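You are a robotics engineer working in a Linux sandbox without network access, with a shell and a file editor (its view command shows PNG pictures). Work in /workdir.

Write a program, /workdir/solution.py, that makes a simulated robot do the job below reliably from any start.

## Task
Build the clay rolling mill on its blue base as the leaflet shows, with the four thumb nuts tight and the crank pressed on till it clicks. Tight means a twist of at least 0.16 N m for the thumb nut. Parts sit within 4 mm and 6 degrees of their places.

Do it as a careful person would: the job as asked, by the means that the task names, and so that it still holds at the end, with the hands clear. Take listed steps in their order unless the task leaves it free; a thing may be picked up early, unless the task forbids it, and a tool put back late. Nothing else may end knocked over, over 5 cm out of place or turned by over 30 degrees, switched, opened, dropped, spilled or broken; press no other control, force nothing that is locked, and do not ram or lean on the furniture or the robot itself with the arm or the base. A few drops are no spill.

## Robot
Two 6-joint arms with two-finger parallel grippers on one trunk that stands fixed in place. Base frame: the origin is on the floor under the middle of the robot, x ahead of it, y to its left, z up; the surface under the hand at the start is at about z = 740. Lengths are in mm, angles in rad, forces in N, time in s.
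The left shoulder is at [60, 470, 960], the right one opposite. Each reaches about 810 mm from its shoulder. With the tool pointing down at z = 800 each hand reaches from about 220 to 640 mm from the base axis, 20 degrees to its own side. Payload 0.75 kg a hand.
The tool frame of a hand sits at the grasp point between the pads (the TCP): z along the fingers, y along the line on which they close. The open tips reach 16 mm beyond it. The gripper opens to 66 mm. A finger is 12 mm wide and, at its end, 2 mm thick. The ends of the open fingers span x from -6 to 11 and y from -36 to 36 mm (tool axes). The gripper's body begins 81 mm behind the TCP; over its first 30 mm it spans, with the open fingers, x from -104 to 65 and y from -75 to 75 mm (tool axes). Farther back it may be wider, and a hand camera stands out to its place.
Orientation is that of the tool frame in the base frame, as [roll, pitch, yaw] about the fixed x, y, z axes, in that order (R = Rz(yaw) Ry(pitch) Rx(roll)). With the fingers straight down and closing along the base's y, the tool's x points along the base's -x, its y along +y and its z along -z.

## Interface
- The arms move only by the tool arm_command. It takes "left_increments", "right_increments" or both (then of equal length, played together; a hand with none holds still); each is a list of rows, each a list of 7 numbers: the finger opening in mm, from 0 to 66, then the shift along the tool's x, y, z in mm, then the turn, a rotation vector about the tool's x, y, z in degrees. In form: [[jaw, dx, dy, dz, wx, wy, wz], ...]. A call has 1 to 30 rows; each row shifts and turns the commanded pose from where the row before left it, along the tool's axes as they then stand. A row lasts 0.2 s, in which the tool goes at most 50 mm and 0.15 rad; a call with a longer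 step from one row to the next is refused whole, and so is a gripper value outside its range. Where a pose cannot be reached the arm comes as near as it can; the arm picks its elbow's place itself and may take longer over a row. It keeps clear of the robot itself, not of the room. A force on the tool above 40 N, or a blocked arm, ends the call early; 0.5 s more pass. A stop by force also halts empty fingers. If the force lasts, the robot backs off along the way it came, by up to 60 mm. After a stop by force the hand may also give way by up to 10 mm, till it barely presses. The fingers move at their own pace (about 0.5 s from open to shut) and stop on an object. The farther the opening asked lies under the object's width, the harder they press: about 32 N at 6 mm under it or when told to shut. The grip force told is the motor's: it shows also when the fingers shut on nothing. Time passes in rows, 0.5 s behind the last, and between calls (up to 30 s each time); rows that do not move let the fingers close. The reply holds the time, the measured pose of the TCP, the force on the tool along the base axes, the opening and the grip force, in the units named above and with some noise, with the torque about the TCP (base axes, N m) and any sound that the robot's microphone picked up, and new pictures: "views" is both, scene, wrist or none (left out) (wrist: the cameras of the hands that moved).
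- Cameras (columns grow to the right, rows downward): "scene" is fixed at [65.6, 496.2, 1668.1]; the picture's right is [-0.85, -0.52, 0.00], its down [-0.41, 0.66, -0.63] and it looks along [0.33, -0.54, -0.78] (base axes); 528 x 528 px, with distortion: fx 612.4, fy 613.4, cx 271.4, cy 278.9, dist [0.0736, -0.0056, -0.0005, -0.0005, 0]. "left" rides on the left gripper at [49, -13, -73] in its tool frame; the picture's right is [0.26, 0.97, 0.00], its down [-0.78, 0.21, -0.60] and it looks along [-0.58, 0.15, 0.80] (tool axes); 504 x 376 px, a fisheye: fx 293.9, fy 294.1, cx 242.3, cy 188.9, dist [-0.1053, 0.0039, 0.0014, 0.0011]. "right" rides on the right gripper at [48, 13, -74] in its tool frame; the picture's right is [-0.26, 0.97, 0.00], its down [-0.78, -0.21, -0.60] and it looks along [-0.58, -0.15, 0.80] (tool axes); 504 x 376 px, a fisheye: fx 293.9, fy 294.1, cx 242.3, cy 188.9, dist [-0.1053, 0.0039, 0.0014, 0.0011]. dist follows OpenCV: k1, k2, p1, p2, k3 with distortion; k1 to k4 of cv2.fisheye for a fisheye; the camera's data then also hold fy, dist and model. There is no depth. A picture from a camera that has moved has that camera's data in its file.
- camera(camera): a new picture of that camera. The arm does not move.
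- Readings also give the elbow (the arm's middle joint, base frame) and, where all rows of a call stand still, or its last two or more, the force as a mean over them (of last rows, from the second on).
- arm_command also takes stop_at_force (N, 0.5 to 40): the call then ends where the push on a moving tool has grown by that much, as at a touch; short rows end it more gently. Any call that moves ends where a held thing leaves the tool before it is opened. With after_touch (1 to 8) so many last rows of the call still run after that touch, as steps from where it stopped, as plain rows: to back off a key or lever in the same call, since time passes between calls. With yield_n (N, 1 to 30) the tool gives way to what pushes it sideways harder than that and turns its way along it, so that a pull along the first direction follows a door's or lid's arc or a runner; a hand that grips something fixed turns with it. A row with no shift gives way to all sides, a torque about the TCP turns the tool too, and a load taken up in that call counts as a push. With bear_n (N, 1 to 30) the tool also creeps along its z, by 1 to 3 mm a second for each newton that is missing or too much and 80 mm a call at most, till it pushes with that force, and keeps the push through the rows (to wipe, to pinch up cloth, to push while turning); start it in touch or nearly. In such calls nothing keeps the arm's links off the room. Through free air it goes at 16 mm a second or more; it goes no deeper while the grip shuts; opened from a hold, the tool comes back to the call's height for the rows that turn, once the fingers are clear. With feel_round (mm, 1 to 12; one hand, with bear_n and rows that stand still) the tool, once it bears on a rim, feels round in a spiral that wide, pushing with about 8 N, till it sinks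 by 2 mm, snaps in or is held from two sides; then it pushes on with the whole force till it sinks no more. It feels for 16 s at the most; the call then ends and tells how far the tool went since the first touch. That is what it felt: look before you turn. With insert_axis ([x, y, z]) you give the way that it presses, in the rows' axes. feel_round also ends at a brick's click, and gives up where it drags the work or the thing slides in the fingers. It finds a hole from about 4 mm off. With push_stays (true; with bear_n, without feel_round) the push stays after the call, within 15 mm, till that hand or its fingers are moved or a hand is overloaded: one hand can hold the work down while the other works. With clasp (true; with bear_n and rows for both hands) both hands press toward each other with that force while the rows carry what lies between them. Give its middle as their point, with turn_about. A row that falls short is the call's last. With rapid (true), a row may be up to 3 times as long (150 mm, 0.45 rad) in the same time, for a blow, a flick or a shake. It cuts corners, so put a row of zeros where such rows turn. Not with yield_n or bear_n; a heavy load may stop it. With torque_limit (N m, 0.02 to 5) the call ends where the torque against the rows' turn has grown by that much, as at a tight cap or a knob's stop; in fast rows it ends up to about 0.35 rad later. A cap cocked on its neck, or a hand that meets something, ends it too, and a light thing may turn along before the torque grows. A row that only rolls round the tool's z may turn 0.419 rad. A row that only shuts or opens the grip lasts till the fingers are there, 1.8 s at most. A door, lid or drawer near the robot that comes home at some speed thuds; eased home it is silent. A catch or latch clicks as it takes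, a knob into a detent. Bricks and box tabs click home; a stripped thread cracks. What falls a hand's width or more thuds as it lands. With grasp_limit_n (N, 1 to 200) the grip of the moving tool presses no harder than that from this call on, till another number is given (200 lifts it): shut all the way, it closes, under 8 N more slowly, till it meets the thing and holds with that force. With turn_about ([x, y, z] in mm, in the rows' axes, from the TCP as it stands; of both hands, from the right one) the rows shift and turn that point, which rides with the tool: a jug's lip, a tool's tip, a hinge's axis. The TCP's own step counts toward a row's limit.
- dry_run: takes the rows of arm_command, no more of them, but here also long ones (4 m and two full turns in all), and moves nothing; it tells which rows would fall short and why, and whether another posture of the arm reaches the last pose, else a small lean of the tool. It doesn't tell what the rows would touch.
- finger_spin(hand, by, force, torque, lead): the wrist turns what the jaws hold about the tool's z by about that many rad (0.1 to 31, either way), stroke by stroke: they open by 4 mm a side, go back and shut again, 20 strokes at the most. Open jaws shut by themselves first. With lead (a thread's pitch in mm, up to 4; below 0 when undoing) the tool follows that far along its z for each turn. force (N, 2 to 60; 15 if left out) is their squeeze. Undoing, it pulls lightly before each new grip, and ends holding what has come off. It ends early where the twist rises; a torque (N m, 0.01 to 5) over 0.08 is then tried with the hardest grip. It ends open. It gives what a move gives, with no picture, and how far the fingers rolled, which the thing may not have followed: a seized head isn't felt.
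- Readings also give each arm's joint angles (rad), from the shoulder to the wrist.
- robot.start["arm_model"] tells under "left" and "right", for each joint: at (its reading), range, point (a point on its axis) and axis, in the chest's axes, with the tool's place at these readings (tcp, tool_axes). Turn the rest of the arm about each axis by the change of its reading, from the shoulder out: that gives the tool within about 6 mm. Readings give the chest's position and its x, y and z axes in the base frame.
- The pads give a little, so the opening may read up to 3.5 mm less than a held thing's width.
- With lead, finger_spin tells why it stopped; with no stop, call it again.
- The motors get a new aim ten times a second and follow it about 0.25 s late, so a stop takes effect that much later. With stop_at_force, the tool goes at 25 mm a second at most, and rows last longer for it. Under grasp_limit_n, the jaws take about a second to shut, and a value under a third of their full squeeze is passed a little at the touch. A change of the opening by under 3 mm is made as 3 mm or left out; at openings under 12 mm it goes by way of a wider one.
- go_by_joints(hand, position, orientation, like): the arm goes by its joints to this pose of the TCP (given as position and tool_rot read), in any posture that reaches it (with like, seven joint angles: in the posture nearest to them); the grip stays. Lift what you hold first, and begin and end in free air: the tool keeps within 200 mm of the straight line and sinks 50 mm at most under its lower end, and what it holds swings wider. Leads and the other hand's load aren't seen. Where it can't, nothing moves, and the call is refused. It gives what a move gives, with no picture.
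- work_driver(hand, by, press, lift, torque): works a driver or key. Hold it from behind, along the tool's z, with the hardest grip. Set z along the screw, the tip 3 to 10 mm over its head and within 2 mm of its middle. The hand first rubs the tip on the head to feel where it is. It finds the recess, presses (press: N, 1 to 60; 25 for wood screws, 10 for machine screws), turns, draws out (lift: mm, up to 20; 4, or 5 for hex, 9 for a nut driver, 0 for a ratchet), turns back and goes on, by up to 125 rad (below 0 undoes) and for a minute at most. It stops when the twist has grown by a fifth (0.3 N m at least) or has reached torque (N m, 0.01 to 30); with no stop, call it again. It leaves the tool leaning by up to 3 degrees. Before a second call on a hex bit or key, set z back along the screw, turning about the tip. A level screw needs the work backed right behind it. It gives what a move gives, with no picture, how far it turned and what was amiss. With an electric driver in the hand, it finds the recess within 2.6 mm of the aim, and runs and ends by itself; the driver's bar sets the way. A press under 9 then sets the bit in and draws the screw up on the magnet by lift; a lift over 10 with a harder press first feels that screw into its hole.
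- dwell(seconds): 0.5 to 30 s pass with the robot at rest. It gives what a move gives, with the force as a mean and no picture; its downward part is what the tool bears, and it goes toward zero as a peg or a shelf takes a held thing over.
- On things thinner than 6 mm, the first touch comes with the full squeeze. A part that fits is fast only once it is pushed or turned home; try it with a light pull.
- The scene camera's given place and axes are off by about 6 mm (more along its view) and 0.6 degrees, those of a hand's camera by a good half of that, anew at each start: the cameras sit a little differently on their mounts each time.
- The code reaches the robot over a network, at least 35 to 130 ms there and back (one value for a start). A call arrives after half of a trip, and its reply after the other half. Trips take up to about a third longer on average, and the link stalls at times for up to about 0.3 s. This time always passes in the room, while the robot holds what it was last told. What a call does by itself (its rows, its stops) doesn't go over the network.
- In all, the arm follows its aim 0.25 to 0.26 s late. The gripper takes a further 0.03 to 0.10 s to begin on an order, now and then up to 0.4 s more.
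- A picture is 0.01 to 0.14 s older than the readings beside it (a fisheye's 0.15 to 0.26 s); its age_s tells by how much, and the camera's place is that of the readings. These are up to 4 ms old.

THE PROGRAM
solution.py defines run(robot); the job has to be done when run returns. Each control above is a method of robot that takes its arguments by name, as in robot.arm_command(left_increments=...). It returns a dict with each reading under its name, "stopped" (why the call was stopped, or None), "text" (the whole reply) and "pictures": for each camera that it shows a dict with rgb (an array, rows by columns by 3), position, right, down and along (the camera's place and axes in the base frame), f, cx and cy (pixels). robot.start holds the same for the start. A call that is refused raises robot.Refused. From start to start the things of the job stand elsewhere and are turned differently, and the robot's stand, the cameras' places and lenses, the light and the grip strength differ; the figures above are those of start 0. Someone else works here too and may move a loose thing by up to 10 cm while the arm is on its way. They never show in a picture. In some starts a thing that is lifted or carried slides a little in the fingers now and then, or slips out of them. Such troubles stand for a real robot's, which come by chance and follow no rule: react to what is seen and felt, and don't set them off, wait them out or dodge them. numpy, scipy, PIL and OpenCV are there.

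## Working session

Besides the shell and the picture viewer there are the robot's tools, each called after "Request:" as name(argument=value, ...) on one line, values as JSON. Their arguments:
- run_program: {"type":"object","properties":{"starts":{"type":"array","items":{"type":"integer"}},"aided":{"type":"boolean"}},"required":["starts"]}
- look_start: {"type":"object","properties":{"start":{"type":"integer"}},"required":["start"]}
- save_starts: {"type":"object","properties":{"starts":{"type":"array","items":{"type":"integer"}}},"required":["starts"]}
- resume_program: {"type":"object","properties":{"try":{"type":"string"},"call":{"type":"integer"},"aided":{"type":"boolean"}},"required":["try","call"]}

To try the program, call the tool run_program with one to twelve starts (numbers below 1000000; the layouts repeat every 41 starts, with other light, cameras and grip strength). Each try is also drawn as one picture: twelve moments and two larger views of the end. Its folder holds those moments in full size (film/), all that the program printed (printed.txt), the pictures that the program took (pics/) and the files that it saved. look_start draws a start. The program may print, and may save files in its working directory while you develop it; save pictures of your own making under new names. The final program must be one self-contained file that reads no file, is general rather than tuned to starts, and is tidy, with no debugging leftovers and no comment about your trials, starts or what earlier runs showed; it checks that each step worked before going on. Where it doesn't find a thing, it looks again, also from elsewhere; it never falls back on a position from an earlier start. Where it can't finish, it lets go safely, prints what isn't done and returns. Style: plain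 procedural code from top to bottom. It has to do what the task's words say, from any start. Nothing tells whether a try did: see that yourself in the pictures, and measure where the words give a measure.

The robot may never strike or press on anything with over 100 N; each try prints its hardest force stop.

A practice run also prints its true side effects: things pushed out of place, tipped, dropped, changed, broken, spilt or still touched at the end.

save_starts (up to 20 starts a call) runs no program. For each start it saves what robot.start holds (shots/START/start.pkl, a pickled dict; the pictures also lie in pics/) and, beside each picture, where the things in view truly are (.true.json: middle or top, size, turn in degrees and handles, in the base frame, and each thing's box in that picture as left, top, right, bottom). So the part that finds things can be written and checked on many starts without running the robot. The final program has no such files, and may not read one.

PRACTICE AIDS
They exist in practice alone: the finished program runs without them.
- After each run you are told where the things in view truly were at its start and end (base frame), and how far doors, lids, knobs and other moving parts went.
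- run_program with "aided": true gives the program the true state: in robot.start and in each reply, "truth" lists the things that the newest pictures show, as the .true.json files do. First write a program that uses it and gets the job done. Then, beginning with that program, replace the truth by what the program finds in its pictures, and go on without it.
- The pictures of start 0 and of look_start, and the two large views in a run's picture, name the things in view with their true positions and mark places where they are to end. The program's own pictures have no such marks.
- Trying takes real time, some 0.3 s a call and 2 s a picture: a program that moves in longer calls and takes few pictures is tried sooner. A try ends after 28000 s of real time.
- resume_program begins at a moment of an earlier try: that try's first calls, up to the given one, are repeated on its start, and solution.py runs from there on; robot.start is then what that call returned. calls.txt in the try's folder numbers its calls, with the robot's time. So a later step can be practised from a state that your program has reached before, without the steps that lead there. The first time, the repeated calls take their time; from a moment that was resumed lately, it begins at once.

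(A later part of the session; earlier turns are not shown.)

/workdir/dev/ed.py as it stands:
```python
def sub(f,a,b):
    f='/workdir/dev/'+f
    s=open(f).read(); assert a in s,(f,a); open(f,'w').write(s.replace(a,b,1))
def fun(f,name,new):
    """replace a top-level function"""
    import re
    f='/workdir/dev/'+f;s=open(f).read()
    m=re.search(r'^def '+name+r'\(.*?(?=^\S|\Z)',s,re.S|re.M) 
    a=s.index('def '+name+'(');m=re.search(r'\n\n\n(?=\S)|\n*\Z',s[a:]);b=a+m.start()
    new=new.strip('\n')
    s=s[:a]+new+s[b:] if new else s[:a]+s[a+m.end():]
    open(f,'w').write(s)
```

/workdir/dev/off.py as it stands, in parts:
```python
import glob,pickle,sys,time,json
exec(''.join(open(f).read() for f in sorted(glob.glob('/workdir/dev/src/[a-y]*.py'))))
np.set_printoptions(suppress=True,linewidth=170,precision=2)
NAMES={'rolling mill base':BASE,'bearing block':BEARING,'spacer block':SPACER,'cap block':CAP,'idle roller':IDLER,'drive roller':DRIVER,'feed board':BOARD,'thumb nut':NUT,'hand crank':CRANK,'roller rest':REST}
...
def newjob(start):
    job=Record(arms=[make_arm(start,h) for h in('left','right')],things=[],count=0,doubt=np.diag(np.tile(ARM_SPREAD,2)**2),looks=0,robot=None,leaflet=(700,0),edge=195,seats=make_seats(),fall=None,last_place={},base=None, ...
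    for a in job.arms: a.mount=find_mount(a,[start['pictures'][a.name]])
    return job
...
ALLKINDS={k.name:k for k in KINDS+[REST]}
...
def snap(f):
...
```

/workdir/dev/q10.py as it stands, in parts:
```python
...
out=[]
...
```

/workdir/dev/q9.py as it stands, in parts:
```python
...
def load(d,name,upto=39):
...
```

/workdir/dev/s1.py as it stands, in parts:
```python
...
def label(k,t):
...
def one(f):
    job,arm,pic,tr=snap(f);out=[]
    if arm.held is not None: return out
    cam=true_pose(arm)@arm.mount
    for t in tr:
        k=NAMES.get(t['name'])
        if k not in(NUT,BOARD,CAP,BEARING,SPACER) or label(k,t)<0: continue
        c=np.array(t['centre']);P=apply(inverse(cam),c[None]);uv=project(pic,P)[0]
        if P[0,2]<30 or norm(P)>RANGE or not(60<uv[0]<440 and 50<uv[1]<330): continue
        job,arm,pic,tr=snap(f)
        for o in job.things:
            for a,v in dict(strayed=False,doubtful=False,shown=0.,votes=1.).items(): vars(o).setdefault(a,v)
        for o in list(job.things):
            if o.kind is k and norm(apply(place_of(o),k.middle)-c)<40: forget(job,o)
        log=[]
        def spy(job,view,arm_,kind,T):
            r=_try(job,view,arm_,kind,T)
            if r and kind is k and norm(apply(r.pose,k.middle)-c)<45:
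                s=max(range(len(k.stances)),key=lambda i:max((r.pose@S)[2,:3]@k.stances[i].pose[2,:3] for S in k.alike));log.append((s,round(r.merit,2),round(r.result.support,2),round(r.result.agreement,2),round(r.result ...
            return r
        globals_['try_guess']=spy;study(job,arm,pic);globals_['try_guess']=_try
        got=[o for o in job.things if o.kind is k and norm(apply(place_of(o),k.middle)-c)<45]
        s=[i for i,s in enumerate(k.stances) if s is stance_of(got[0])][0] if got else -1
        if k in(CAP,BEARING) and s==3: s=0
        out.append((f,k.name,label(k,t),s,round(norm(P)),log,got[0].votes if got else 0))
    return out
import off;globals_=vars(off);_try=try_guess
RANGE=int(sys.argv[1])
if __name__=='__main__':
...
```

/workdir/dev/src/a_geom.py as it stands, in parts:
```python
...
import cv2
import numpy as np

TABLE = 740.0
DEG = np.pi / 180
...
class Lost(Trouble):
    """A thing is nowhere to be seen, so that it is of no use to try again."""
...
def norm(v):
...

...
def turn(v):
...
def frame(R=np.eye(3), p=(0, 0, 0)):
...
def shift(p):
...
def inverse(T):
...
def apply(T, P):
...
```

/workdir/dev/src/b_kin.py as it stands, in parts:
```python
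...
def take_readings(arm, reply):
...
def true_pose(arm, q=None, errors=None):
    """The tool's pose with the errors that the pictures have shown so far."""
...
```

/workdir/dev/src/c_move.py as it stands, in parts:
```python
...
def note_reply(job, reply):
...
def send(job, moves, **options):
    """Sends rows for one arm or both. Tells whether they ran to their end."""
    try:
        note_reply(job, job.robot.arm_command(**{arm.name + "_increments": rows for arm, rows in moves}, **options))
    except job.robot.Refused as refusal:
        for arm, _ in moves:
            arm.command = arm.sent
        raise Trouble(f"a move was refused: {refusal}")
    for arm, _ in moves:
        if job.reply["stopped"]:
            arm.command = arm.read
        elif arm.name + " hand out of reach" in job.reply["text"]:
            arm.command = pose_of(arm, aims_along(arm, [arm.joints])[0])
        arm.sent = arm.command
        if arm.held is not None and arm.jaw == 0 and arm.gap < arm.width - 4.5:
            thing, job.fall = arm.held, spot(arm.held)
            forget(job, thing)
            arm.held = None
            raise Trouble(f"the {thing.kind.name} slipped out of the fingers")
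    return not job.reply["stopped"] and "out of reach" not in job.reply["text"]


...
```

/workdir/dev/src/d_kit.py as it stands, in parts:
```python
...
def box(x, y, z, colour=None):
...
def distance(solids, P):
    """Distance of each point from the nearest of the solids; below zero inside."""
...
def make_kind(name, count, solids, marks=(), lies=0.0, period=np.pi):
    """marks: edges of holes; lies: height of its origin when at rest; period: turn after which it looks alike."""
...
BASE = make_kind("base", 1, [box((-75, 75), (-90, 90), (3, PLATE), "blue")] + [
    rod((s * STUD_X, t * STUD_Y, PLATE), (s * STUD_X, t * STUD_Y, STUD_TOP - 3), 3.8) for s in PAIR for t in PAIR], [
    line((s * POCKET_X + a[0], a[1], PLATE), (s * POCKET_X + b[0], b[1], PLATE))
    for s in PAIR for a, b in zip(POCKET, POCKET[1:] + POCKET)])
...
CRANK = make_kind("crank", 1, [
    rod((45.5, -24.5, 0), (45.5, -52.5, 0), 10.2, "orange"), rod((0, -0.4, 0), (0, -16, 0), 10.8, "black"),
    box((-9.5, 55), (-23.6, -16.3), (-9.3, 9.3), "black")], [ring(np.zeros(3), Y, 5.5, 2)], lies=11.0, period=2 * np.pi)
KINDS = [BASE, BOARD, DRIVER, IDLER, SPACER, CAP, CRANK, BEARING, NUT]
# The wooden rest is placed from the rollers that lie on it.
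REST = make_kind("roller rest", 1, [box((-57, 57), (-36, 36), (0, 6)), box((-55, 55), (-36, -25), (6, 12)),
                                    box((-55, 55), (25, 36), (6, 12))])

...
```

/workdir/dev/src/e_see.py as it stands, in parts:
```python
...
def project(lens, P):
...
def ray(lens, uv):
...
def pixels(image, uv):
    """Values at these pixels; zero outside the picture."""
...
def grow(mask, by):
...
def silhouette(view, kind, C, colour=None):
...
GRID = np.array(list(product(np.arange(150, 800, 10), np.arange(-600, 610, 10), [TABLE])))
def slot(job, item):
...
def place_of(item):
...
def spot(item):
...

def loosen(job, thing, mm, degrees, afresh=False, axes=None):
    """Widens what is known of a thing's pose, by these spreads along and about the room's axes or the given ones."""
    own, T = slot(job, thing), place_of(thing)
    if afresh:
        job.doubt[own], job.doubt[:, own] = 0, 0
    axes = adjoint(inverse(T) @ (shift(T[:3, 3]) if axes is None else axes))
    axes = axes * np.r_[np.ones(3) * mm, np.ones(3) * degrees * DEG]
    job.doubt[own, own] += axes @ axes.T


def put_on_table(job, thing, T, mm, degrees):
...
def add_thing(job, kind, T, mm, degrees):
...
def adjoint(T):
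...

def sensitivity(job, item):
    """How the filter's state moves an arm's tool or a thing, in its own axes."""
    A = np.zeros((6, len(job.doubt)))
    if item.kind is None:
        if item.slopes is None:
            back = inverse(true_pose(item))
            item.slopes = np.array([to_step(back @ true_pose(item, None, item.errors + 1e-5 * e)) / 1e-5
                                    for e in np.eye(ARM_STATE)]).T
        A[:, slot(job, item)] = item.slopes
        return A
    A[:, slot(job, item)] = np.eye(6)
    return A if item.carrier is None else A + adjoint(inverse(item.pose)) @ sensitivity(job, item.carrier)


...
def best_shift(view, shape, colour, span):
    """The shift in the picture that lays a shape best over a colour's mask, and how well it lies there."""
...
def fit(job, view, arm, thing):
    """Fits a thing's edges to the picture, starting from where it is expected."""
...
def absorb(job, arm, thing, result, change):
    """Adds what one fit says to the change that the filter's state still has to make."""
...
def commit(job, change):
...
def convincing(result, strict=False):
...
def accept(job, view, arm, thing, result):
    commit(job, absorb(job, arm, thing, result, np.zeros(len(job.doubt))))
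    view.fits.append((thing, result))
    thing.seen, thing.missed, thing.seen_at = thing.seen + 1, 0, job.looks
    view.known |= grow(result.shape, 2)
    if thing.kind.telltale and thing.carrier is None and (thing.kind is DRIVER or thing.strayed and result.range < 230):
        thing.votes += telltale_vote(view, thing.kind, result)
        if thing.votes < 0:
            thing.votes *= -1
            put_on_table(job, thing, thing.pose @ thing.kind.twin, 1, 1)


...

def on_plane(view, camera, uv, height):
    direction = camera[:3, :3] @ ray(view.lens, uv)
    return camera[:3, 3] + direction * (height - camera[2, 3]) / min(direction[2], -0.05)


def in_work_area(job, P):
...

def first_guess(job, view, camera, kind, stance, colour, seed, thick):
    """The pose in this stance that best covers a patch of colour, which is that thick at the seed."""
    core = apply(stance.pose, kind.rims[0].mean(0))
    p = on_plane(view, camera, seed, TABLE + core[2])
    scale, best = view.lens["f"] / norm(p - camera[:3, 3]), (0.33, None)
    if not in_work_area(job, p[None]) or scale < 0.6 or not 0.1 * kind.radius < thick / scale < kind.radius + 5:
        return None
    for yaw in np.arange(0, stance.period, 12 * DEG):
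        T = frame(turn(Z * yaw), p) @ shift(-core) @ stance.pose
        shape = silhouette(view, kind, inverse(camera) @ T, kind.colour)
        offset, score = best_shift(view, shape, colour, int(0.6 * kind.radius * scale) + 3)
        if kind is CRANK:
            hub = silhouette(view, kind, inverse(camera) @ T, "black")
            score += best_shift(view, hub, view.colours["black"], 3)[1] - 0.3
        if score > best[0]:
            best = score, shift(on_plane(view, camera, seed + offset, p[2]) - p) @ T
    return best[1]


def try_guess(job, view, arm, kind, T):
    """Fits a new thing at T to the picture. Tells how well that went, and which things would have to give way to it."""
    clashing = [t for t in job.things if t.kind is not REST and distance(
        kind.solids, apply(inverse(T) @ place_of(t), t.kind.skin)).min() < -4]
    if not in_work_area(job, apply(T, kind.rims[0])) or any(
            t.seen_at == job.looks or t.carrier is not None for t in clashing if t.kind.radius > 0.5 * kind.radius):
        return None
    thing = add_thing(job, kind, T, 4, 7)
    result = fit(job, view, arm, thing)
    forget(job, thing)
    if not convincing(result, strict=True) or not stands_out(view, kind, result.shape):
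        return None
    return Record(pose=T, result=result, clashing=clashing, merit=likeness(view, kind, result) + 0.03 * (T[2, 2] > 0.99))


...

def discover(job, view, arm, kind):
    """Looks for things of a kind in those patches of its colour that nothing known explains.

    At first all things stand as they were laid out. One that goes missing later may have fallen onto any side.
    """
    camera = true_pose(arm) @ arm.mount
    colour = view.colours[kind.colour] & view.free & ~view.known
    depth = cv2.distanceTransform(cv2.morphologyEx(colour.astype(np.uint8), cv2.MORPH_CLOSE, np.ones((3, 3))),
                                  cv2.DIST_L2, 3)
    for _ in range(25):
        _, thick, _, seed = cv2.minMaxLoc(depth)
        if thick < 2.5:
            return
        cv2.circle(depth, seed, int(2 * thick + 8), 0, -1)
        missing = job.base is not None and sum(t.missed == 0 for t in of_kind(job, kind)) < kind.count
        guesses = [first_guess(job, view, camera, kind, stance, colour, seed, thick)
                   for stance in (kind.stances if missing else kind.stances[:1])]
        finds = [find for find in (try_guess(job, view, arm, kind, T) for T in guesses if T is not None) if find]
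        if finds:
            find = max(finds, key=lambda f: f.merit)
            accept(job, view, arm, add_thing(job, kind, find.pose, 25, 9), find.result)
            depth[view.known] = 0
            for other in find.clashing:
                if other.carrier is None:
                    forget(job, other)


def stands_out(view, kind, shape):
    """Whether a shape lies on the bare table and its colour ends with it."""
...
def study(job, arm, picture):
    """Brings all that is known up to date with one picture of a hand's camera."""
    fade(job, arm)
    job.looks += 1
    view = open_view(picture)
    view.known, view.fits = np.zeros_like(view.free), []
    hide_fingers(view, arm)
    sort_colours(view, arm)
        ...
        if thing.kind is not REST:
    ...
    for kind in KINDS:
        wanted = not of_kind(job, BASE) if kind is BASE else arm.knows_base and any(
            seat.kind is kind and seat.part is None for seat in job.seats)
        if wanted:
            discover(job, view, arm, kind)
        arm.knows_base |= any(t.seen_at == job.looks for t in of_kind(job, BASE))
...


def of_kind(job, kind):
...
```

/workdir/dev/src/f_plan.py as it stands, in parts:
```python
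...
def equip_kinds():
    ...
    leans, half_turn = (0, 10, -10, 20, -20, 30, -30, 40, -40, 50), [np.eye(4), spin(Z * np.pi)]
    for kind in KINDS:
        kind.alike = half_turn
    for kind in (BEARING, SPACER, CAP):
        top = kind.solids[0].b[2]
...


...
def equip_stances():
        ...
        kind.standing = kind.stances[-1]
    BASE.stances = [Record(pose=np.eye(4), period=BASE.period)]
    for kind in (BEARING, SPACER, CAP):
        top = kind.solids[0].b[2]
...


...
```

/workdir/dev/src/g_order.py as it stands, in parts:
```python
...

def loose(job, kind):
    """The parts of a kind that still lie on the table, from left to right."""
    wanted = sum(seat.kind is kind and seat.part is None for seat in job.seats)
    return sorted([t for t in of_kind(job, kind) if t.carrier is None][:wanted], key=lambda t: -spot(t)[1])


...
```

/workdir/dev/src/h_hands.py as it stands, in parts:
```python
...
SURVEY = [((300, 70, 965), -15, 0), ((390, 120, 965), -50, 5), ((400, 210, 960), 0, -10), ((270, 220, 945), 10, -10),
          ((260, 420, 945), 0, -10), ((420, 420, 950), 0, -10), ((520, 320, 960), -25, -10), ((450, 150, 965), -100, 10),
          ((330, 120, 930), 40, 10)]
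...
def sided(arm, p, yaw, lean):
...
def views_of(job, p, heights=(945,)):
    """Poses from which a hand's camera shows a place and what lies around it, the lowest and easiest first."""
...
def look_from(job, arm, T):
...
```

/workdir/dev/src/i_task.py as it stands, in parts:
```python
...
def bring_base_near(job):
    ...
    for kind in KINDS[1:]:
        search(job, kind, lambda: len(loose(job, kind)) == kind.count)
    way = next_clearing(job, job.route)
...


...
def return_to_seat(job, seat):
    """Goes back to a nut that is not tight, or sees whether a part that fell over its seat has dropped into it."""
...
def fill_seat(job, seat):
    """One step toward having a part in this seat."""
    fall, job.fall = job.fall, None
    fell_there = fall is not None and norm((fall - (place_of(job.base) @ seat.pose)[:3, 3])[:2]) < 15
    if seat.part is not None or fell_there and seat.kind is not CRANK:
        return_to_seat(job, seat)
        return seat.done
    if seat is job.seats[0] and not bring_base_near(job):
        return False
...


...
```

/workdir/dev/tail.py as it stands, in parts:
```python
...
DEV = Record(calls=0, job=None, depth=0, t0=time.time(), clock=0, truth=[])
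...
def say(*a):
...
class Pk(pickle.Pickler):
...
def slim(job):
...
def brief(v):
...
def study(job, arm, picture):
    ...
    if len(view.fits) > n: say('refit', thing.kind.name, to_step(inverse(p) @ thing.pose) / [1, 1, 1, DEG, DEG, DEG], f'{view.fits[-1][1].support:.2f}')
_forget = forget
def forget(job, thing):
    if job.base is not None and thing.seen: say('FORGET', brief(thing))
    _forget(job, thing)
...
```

View /workdir/pics/m.png

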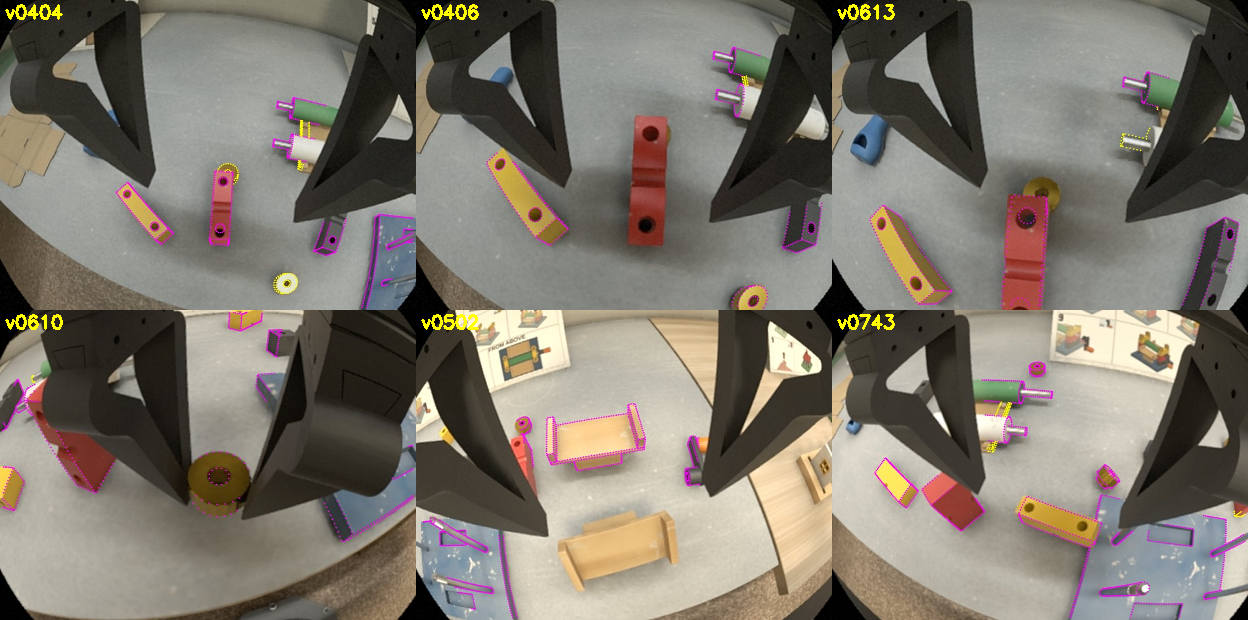

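```bash
cd /workdir && cat > /tmp/e4.py <<'E'
import sys,re; sys.path.insert(0,'/workdir/dev')
from ed import *
A,C,D,E_,F,G,H,I=('src/'+n+'.py' for n in('a_geom','c_move','d_kit','e_see','f_plan','g_order','h_hands','i_task'))
sub(A,'import numpy as np\n','import numpy as np\nfrom scipy.spatial.transform import Rotation\n')
sub(D,'''REST = make_kind("roller rest", 1, [box((-57, 57), (-36, 36), (0, 6)), box((-55, 55), (-36, -25), (6, 12)),
                                    box((-55, 55), (25, 36), (6, 12))])''','''REST = make_kind("roller rest", 1, [box((-57, 57), (-36, 36), (0, 6), "wood"),
                                    *(box((-55, 55), y, (6, 12), "wood") for y in ((-36, -25), (25, 36)))])''')
for n in ('first_guess','try_guess','likeness'): fun(E_,n,'')
fun(E_,'discover','''
def first_guess(view, kind, colour, seed, p):
    """The upright pose near p that best covers the patch of colour at the seed."""
    core, best = kind.rims[0].mean(0), (0.33, None)
    span = int(0.6 * kind.radius * view.lens["f"] / norm(p - view.camera[:3, 3])) + 3
    for yaw in np.arange(0, kind.period, 12 * DEG):
        T = frame(turn(Z * yaw), p) @ shift(-core)
        offset, score = best_shift(view, silhouette(view, kind, inverse(view.camera) @ T, kind.colour), colour, span)
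        if kind is CRANK:
            hub = silhouette(view, kind, inverse(view.camera) @ T, "black")
            score += best_shift(view, hub, view.colours["black"], 3)[1] - 0.3
        if score > best[0]:
            best = score, shift(on_plane(view, seed + offset, p[2]) - p) @ T
    return best[1]


def discover(job, view, arm, kind):
    """Looks for upright things of a kind in those patches of its colour that nothing known explains."""
    colour = view.colours[kind.colour] & view.free & ~view.known
    depth = cv2.distanceTransform(cv2.morphologyEx(colour.astype(np.uint8), cv2.MORPH_CLOSE, np.ones((3, 3))),
                                  cv2.DIST_L2, 3)
    for _ in range(25):
        _, thick, _, seed = cv2.minMaxLoc(depth)
        if thick < 2.5:
            return
        cv2.circle(depth, seed, int(2 * thick + 8), 0, -1)
        p = on_plane(view, seed, TABLE + kind.lies + kind.rims[0][:, 2].mean())
        scale = view.lens["f"] / norm(p - view.camera[:3, 3])
        if not in_work_area(job, p[None]) or scale < 0.6 or not 0.1 * kind.radius < thick / scale < kind.radius + 5:
            continue
        T = first_guess(view, kind, colour, seed, p)
        if T is None or not in_work_area(job, apply(T, kind.rims[0])):
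            continue
        clashing = [t for t in job.things if t.kind is not REST and distance(
            kind.solids, apply(inverse(T) @ place_of(t), t.kind.skin)).min() < -4]
        if any(t.seen_at == job.looks or t.carrier is not None for t in clashing if t.kind.radius > 0.5 * kind.radius):
            continue
        thing = add_thing(job, kind, T, 4, 7)
        result = fit(job, view, arm, thing)
        if not convincing(result, strict=True) or not stands_out(view, kind, result.shape):
            forget(job, thing)
            continue
        loosen(job, thing, (25, 25, 0), (0, 0, 6))
        accept(job, view, arm, thing, result)
        depth[view.known] = 0
        for other in clashing:
            if other.carrier is None:
                forget(job, other)
''')
fun(E_,'on_plane','''
def on_plane(view, uv, height):
    eye, direction = view.camera[:3, 3], view.camera[:3, :3] @ ray(view.lens, uv)
    return eye + direction * (height - eye[2]) / min(direction[2], -0.05)
''')
sub(E_,'''    for kind in KINDS:
        wanted =''','''    for kind in KINDS:
        view.camera = true_pose(arm) @ arm.mount
        wanted =''')
sub(E_,'''            put_on_table(job, thing, thing.pose @ thing.kind.twin, 1, 1)
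''','''            turn_round(job, thing, thing.kind.twin)
''')
sub(E_,'''def sensitivity(job, item):''','''def turn_round(job, thing, twin):
    """Takes a thing to lie the other way round, which is known as well as the first."""
    own, A = slot(job, thing), adjoint(inverse(twin))
    thing.pose, job.doubt[own] = thing.pose @ twin, A @ job.doubt[own]
    job.doubt[:, own] = job.doubt[:, own] @ A.T


def sensitivity(job, item):''')
open('/workdir/dev/src/ef_fallen.py','w').write('''

# ---------------------------------------------------------------- things that have fallen

def stray_colour(job, view, kind):
    """Where a picture shows a kind's colour that no known thing accounts for, and where known things cover it."""
    own, covered = np.zeros((2, *view.free.shape), bool)
    for thing in job.things:
        own |= silhouette(view, thing.kind, inverse(view.camera) @ place_of(thing), kind.colour)
        covered |= silhouette(view, thing.kind, inverse(view.camera) @ place_of(thing))
    colour = (view.colours[kind.colour] & view.free & ~grow(own, 3)).astype(np.uint8)
    return cv2.morphologyEx(colour, cv2.MORPH_OPEN, np.ones((3, 3))) > 0, covered | ~view.free


def stray_places(job, view, kind):
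    """The places on the table where such patches show that are about as large as a thing of this kind."""
    _, _, stats, centres = cv2.connectedComponentsWithStats(stray_colour(job, view, kind)[0].astype(np.uint8))
    places = []
    for area, uv in zip(stats[1:, cv2.CC_STAT_AREA], centres[1:]):
        p = on_plane(view, uv, TABLE + 15)
        far = norm(p - view.camera[:3, 3])
        fitting = 0.2 < area * (far / view.lens["f"] / kind.radius) ** 2 < 6
        on_table = job.bare[np.linalg.norm(GRID - p, axis=1) < 40].any() or norm(p - spot(job.base)) < 130
        if fitting and far < 450 and on_table and abs(p[1]) < 500 and in_work_area(job, p[None]):
            places.append(p)
    return places


def colour_votes(views, P):
    """For each point, how far the pictures agree that it belongs to a stray patch."""
    return sum(pixels(view.votes, project(view.lens, apply(inverse(view.camera), P.reshape(-1, 3))))
               for view in views).reshape(P.shape[:-1])


def fall_guesses(kind, p, views):
    """Poses near p that lie within the stray patches: for each stance some flat on the table and some propped up."""
    space = np.array(list(product(range(-70, 71, 4), range(-70, 71, 4), range(2, 130, 4)))) + [*p[:2], TABLE]
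    votes = colour_votes(views, space)
    best = space[np.argmax(votes - np.linalg.norm(space - p, axis=1) / 150)]
    centre = np.vstack([best, space[(votes > 1.5) & (np.linalg.norm(space - best, axis=1) < 1.5 * kind.radius)]]).mean(0)
    skin = kind.skin[kind.paint == kind.colour]
    middle, random, guesses = skin.mean(0), np.random.default_rng(0), []
    skin = random.choice(skin - middle, 90)
    for stance, propped in product(kind.stances, (False, True)):
        R = np.array([turn(Z * yaw) @ stance.pose[:3, :3] for yaw in np.arange(0, stance.period, 24 * DEG)])
        c = np.tile([*centre[:2], centre[2] if propped else TABLE + apply(stance.pose, middle)[2]], (len(R), 1))
        for spread in np.geomspace(9, 0.7, 18):
            steps = spread * random.normal(size=(len(R), 14, 6)) * [1, 1, propped, 0.6 * propped, 0.6 * propped, 1]
            steps[:, 0] = 0
            turns = Rotation.from_rotvec(steps[..., 3:].reshape(-1, 3) / max(kind.radius, 40)).as_matrix()
            R, c = turns.reshape(len(R), -1, 3, 3) @ R[:, None], c[:, None] + steps[..., :3]
            P = skin @ R.swapaxes(2, 3) + c[:, :, None]
            score = colour_votes(views, P).mean(2) - np.maximum(0, TABLE - P[..., 2].min(2)) / 10
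            R, c, score = (a[np.arange(len(a)), score.argmax(1)] for a in (R, c, score))
        guesses += [(frame(R[k], c[k]) @ shift(-middle), propped) for k in np.argsort(-score)[:3]]
    return guesses


def likeness(view, kind, result):
    """How well a fit explains a picture: by its edges, and by the stray patch that it covers."""
    shape = silhouette(view, kind, result.C, kind.colour) & (view.votes != 0)
    patch = (view.votes > 0) & grow(shape, 8)
    return result.support + result.agreement + 2 * (shape & patch).sum() / max(1, (shape | patch).sum())


def try_guess(job, kind, T, propped, shots, keep=False):
    """Fits a new thing at T to several pictures, and tells how well that went. Unless it is kept, nothing changes."""
    before = job.doubt, [arm.errors for arm in job.arms], [thing.pose for thing in job.things]
    thing, merits = add_thing(job, kind, T, 3, 5), [0.0]
    loosen(job, thing, (0, 0, 3 * propped), (6 * propped, 6 * propped, 0))
    for arm, reply, view in shots:
        take_readings(arm, reply)
        arm.slopes = None
        result = fit(job, view, arm, thing)
        if convincing(result):
            merits.append(likeness(view, kind, result) - 0.12 * propped)
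            if keep:
                accept(job, view, arm, thing, result)
            else:
                commit(job, absorb(job, arm, thing, result, np.zeros(len(job.doubt))))
    if not keep:
        forget(job, thing)
        job.doubt = before[0]
        for arm, errors in zip(job.arms, before[1]):
            arm.errors, arm.slopes = errors, None
        for other, pose in zip(job.things, before[2]):
            other.pose = pose
    return sum(merits)


def find_fallen(job, kind, p, shots):
    """Finds out afresh, from several close pictures, how a thing near p lies: on any side, and on anything."""
    for thing in of_kind(job, kind):
        if thing.carrier is None and (thing.doubtful or thing.missed) and norm(middle_of(thing) - p) < 30 + kind.radius:
            forget(job, thing)
    for _, _, view in shots:
        colour, covered = stray_colour(job, view, kind)
        away = cv2.distanceTransform((~colour).astype(np.uint8), cv2.DIST_L2, 3)
        view.votes = np.where(colour, 1, np.where(covered, 0, -np.minimum(away / 5, 2)))
    tried = [(try_guess(job, kind, *guess, shots), guess) for guess in fall_guesses(kind, p, [view for _, _, view in shots])]
    merit, guess = max(tried, key=lambda t: t[0])
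    if merit > 5:
        try_guess(job, kind, *guess, shots, keep=True)
        job.things[-1].doubtful = False
    note_reply(job, job.reply)
''')
sub(E_,'''def loosen(job,''','''def middle_of(thing):
    return apply(place_of(thing), thing.kind.middle)


def loosen(job,''')
fun(H,'examine','''
def examine(job, kind, p):
    """Looks from three sides, close by, at a place where a thing has turned up, may have fallen or gave trouble."""
    lowest = TABLE + min(2 * kind.radius, 110) + 30
    shots = []
    for arm, T in views_of(job, p, np.arange(lowest, 980, 25))[:3]:
        view = look_from(job, arm, T)
        shots.append((arm, job.reply, view))
    if len(shots) > 1:
        find_fallen(job, kind, p, shots)
''')
fun(H,'search','''
def look_for(job, kind, found, widely):
    """Looks around where a thing of this kind was last, then widely over the table, till found() holds."""
    views = views_of(job, job.last_place[kind.name])[:3] if kind.name in job.last_place and not found() else []
    views += [(arm, shift(Z * up) @ sided(arm, p, yaw + aside, lean))
              for up, aside in ((0, 0), (-35, 40)) for arm in job.arms for p, yaw, lean in SURVEY if widely]
    examined, patches = [], []
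    while True:
        for p in [middle_of(t) for t in of_kind(job, kind) if t.doubtful] + ([] if found() else patches):
            if len(examined) < 6 and all(norm(p - q) > 35 for q in examined):
                examined.append(p)
                examine(job, kind, p)
        for thing in of_kind(job, kind):
            thing.doubtful = False
        if found() or not views:
            return found()
        view = look_from(job, *views.pop(0))
        patches = [] if kind is BASE else stray_places(job, view, kind)


def search(job, kind, found):
    if not look_for(job, kind, found, widely=True):
        raise Lost(f"no {kind.name} is in sight")
''')
sub(C,'thing, job.fall = arm.held, spot(arm.held)','thing, job.fallen = arm.held, arm.held.kind')
sub(I,'''    fall, job.fall = job.fall, None
    fell_there = fall is not None and norm((fall - (place_of(job.base) @ seat.pose)[:3, 3])[:2]) < 15
    if seat.part is not None or fell_there and seat.kind is not CRANK:
        return_to_seat(job, seat)
        return seat.done
''','''    fallen, job.fallen = job.fallen, None
    over_seat = fallen is seat.kind and norm((job.last_place[fallen.name] - apply(place_of(job.base), seat.pose[:3, 3]))[:2]) < 15
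    if seat.part is not None or over_seat and seat.kind is not CRANK:
        return_to_seat(job, seat)
        return seat.done
    if fallen is not None:
        look_for(job, fallen, lambda: all_there(job, fallen), widely=False)
''')
sub(I,'lambda: len(loose(job, kind)) == kind.count)','lambda: all_there(job, kind))')
sub(I,'fall=None','fallen=None')
sub(G,'''    wanted = sum(seat.kind is kind and seat.part is None for seat in job.seats)
    return sorted([t for t in of_kind(job, kind) if t.carrier is None][:wanted], key=lambda t: -spot(t)[1])
''','''    return sorted([t for t in of_kind(job, kind) if t.carrier is None][:wanted(job, kind)], key=lambda t: -spot(t)[1])


def all_there(job, kind):
    return len(loose(job, kind)) == wanted(job, kind)
''')
sub(G,'''def loose(job, kind):''','''def wanted(job, kind):
    return sum(seat.kind is kind and seat.part is None for seat in job.seats)


def loose(job, kind):''')
sub(E_,'''        wanted = not of_kind(job, BASE) if kind is BASE else arm.knows_base and any(
            seat.kind is kind and seat.part is None for seat in job.seats)
        if wanted:
''','''        if not of_kind(job, BASE) if kind is BASE else arm.knows_base and wanted(job, kind):
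''')
sub(F,'''    BASE.stances = [Record(pose=np.eye(4), period=BASE.period)]
''','')
sub('tail.py','fall=None','fallen=None');sub('off.py','fall=None','fallen=None')
sub('tail.py',"_forget = forget\n","""_find_fallen, _try_guess = find_fallen, try_guess
def find_fallen(job, kind, p, shots):
    with open(f'f{DEV.calls:04d}.pkl', 'wb') as f: Pk(f).dump((slim(job), kind, p, [(a.name, {k: v for k, v in r.items() if k != 'pictures'}, v.lens, v.camera, v.colours[kind.colour], np.packbits(v.free)) for a, r, v in shots]))
    DEV.merits = []; n = job.count; _find_fallen(job, kind, p, shots); t = job.things[-1]
    say('FALLEN', kind.name, p.round(), brief(t) if t.number >= n else None, sorted(DEV.merits)[::-1][:4])
def try_guess(job, kind, T, propped, shots, keep=False):
    m = _try_guess(job, kind, T, propped, shots, keep)
    if not keep: DEV.merits.append((round(float(m), 1), int(T[2, 2] * 10), int(propped)))
    return m
_forget = forget
""")
sub('tail.py',"if job.base is not None and thing.seen: say(","if job.base is not None and thing.seen and not thing.doubtful: say(")
E
python3 /tmp/e4.py && cat > dev/s2.py <<'E'
# offline: examine triples of close views from logs
from off import *
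import re,off
from multiprocessing import Pool
from s1 import label
G=vars(off)
def triples(run):
    L=open(f'/workdir/runs/{run}/out.txt').read().split('\n');out=[]
    for i,l in enumerate(L):
        m=re.search(r'examine (.*)#\d+@\[(.*?)\]',l)
        if m:
            c=[int(x[1:5]) for x in L[i+1:i+12] if ' look ' in x][:3]
            out.append((run,m[1],np.array(m[2].split(),float),c))
    return out
def one(a):
    run,name,p,calls=a;kind=ALLKINDS[name];shots=[]
    tr={n:r for n,_,_,r in pickle.load(open(f'/workdir/runs/{run}/trace.pkl','rb')) if n in calls}
    job,_,_,truth=snap(f'/workdir/runs/{run}/s{calls[0]:04d}.pkl');job.fallen=None
    for c in calls:
        _,arm,pic,t2=snap(f'/workdir/runs/{run}/s{c:04d}.pkl');arm=job.arms[arm.name=='right'];truth=truth+t2
        take_readings(arm,tr[c]);shots.append((arm,tr[c],study(job,arm,pic)));job.reply=tr[c]
    t=min((t for t in truth if NAMES.get(t['name']) is kind),key=lambda t:norm(t['centre']-p))
    near=sorted(of_kind(job,kind),key=lambda o:norm(middle_of(o)-p))
    if near and norm(middle_of(near[0])-p)<45: near[0].doubtful=True
    log=[];_t=try_guess
    def spy(job,kind,T,propped,shots,keep=False):
        m=_t(job,kind,T,propped,shots,keep)
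        if not keep: log.append((round(float(m),1),max(range(len(kind.stances)),key=lambda i:max((T@S)[2,:3]@kind.stances[i].pose[2,:3] for S in kind.alike)),int(propped)))
        return m
    G['try_guess']=spy;n=job.count;t0=time.time();find_fallen(job,kind,p,shots);G['try_guess']=_t;o=job.things[-1]
    best={}
    for m,s,pr in sorted(log): best[(s,pr)]=m
    return f"{run[4:]} {calls[0]} {name[:6]} L{label(kind,t)} tilt{t['tilt']} z{t['centre'][2]:.0f} -> "+(f"tilt{np.arccos(o.pose[2,2])/DEG:.0f} z{middle_of(o)[2]:.0f} v{o.votes:.1f}" if o.number>=n else 'NONE')+' '+' '.join(f'{s}{"p"*pr}:{m}' for (s,pr),m in sorted(best.items(),key=lambda x:-x[1])[:4])+f' {time.time()-t0:.0f}s'
if __name__=='__main__':
    A=[a for r in sys.argv[1:] for a in triples(r)]
    with Pool(2) as p:
        for l in p.map(one,A,1): print(l)
E
cd dev; sed -i 's/^import off;globals_=vars(off);_try=try_guess$/import off/; s/^RANGE=int(sys.argv\[1\])/RANGE=230/' s1.py; export OMP_NUM_THREADS=1; time python3 s2.py 038_start5 038_start13
```

```text
start5 152 thumb  L1 tilt90 z753 -> tilt90 z753 v0.0 1:10.6 1p:10.3 2p:8.4 0p:5.6 2s
start5 212 feed b L1 tilt71 z760 -> tilt71 z760 v0.0 1:10.9 1p:10.6 3:2.8 0:0.0 3s
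start5 252 cap L2 tilt90 z750 -> tilt91 z751 v2.7 2:11.3 2p:10.9 3p:9.0 3:8.9 2s
start5 308 bearin L2 tilt90 z750 -> tilt91 z751 v2.7 2:10.9 2p:10.5 3p:8.6 0p:7.5 2s
start5 364 thumb  L1 tilt90 z753 -> tilt90 z754 v0.0 1:11.2 1p:10.9 2p:7.9 3p:5.6 1s
start5 406 spacer L-1 tilt14 z768 -> tilt14 z769 v0.0 0p:10.9 2p:3.0 1p:2.9 1:2.9 2s
start5 414 spacer L-1 tilt14 z768 -> tilt13 z769 v0.0 0p:11.1 1p:2.9 0:2.9 2p:2.8 2s
start5 424 spacer L-1 tilt14 z768 -> tilt15 z768 v0.0 0p:11.0 1p:2.9 0:2.9 1:2.7 1s
start5 432 spacer L-1 tilt14 z768 -> tilt14 z768 v0.0 0p:11.0 0:3.2 1p:3.0 2p:2.9 2s
start5 444 spacer L-1 tilt14 z768 -> tilt15 z768 v0.0 0p:11.0 1p:3.1 2p:3.0 0:2.9 1s
start5 454 spacer L-1 tilt14 z768 -> tilt14 z768 v0.0 0p:11.0 0:3.0 1p:2.9 2p:2.7 2s
start5 462 spacer L-1 tilt14 z768 -> tilt14 z768 v0.0 0p:10.9 2p:3.0 1p:2.7 0:0.0 2s
start5 498 spacer L-1 tilt14 z768 -> tilt15 z768 v0.0 0p:11.0 2p:3.1 0:3.0 1p:2.8 1s
start5 506 spacer L-1 tilt14 z768 -> tilt14 z768 v0.0 0p:11.0 1:2.9 0:2.9 1p:2.8 1s
start5 557 feed b L2 tilt64 z781 -> tilt64 z782 v0.0 2:11.2 2p:10.9 0:0.0 0p:0.0 3s
start5 598 thumb  L3 tilt180 z749 -> tilt180 z749 v0.0 3:10.7 3p:10.4 0p:6.0 2:5.8 1s
start5 613 thumb  L0 tilt0 z749 -> tilt0 z749 v0.0 0:8.6 0p:8.4 2:7.9 3p:7.5 1s
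start5 626 thumb  L-1 tilt22 z751 -> NONE 2:3.4 1:3.1 1p:2.9 2p:2.8 1s
start5 648 thumb  L1 tilt90 z753 -> tilt90 z754 v0.0 1:10.6 1p:10.0 0:5.8 2:5.4 2s
start5 772 cap L0 tilt0 z755 -> tilt0 z755 v1.8 0:11.7 3:11.7 0p:11.3 3p:11.3 2s
start5 795 bearin L2 tilt90 z750 -> tilt90 z751 v1.3 2:10.2 2p:6.5 0p:5.1 1p:2.7 2s
start13 145 feed b L1 tilt71 z760 -> tilt71 z761 v0.0 1:10.8 1p:10.4 0p:4.7 0:0.0 3s
start13 223 cap L2 tilt90 z750 -> tilt91 z751 v2.7 2:11.1 2p:6.1 3:3.2 3p:3.1 2s
start13 293 bearin L0 tilt0 z755 -> tilt0 z755 v0.5 3:10.5 0:10.5 0p:10.2 3p:10.1 2s
start13 329 spacer L2 tilt90 z750 -> tilt91 z749 v0.0 2:7.6 0p:2.8 0:2.7 2p:2.5 1s
start13 452 spacer L2 tilt90 z750 -> tilt89 z750 v0.0 2:11.3 2p:10.9 0:5.8 1p:3.1 2s
start13 506 feed b L-1 tilt47 z770 -> tilt47 z770 v0.0 1p:11.0 3:5.7 3p:5.5 1:3.1 3s
start13 538 feed b L-1 tilt47 z770 -> tilt47 z770 v0.0 1p:11.0 3:5.6 0p:5.5 3p:3.1 3s
start13 617 thumb  L0 tilt0 z749 -> tilt0 z749 v0.0 0:11.0 0p:10.6 3p:9.7 2:8.9 1s
start13 627 thumb  L2 tilt52 z752 -> tilt52 z752 v0.0 2:10.9 2p:10.6 3p:8.4 1:6.0 2s
start13 731 cap L2 tilt90 z750 -> tilt89 z751 v2.7 2:11.5 2p:11.2 0:8.6 3p:6.4 2s
start13 739 cap L-1 tilt12 z763 -> tilt13 z765 v0.9 0p:11.1 3p:11.0 0:6.1 2p:6.1 2s
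start13 866 bearin L0 tilt0 z755 -> tilt0 z755 v0.3 0:10.8 3:10.8 0p:10.5 3p:10.4 2s
real	0m53.183s
user	1m41.923s
sys	0m0.516s
```

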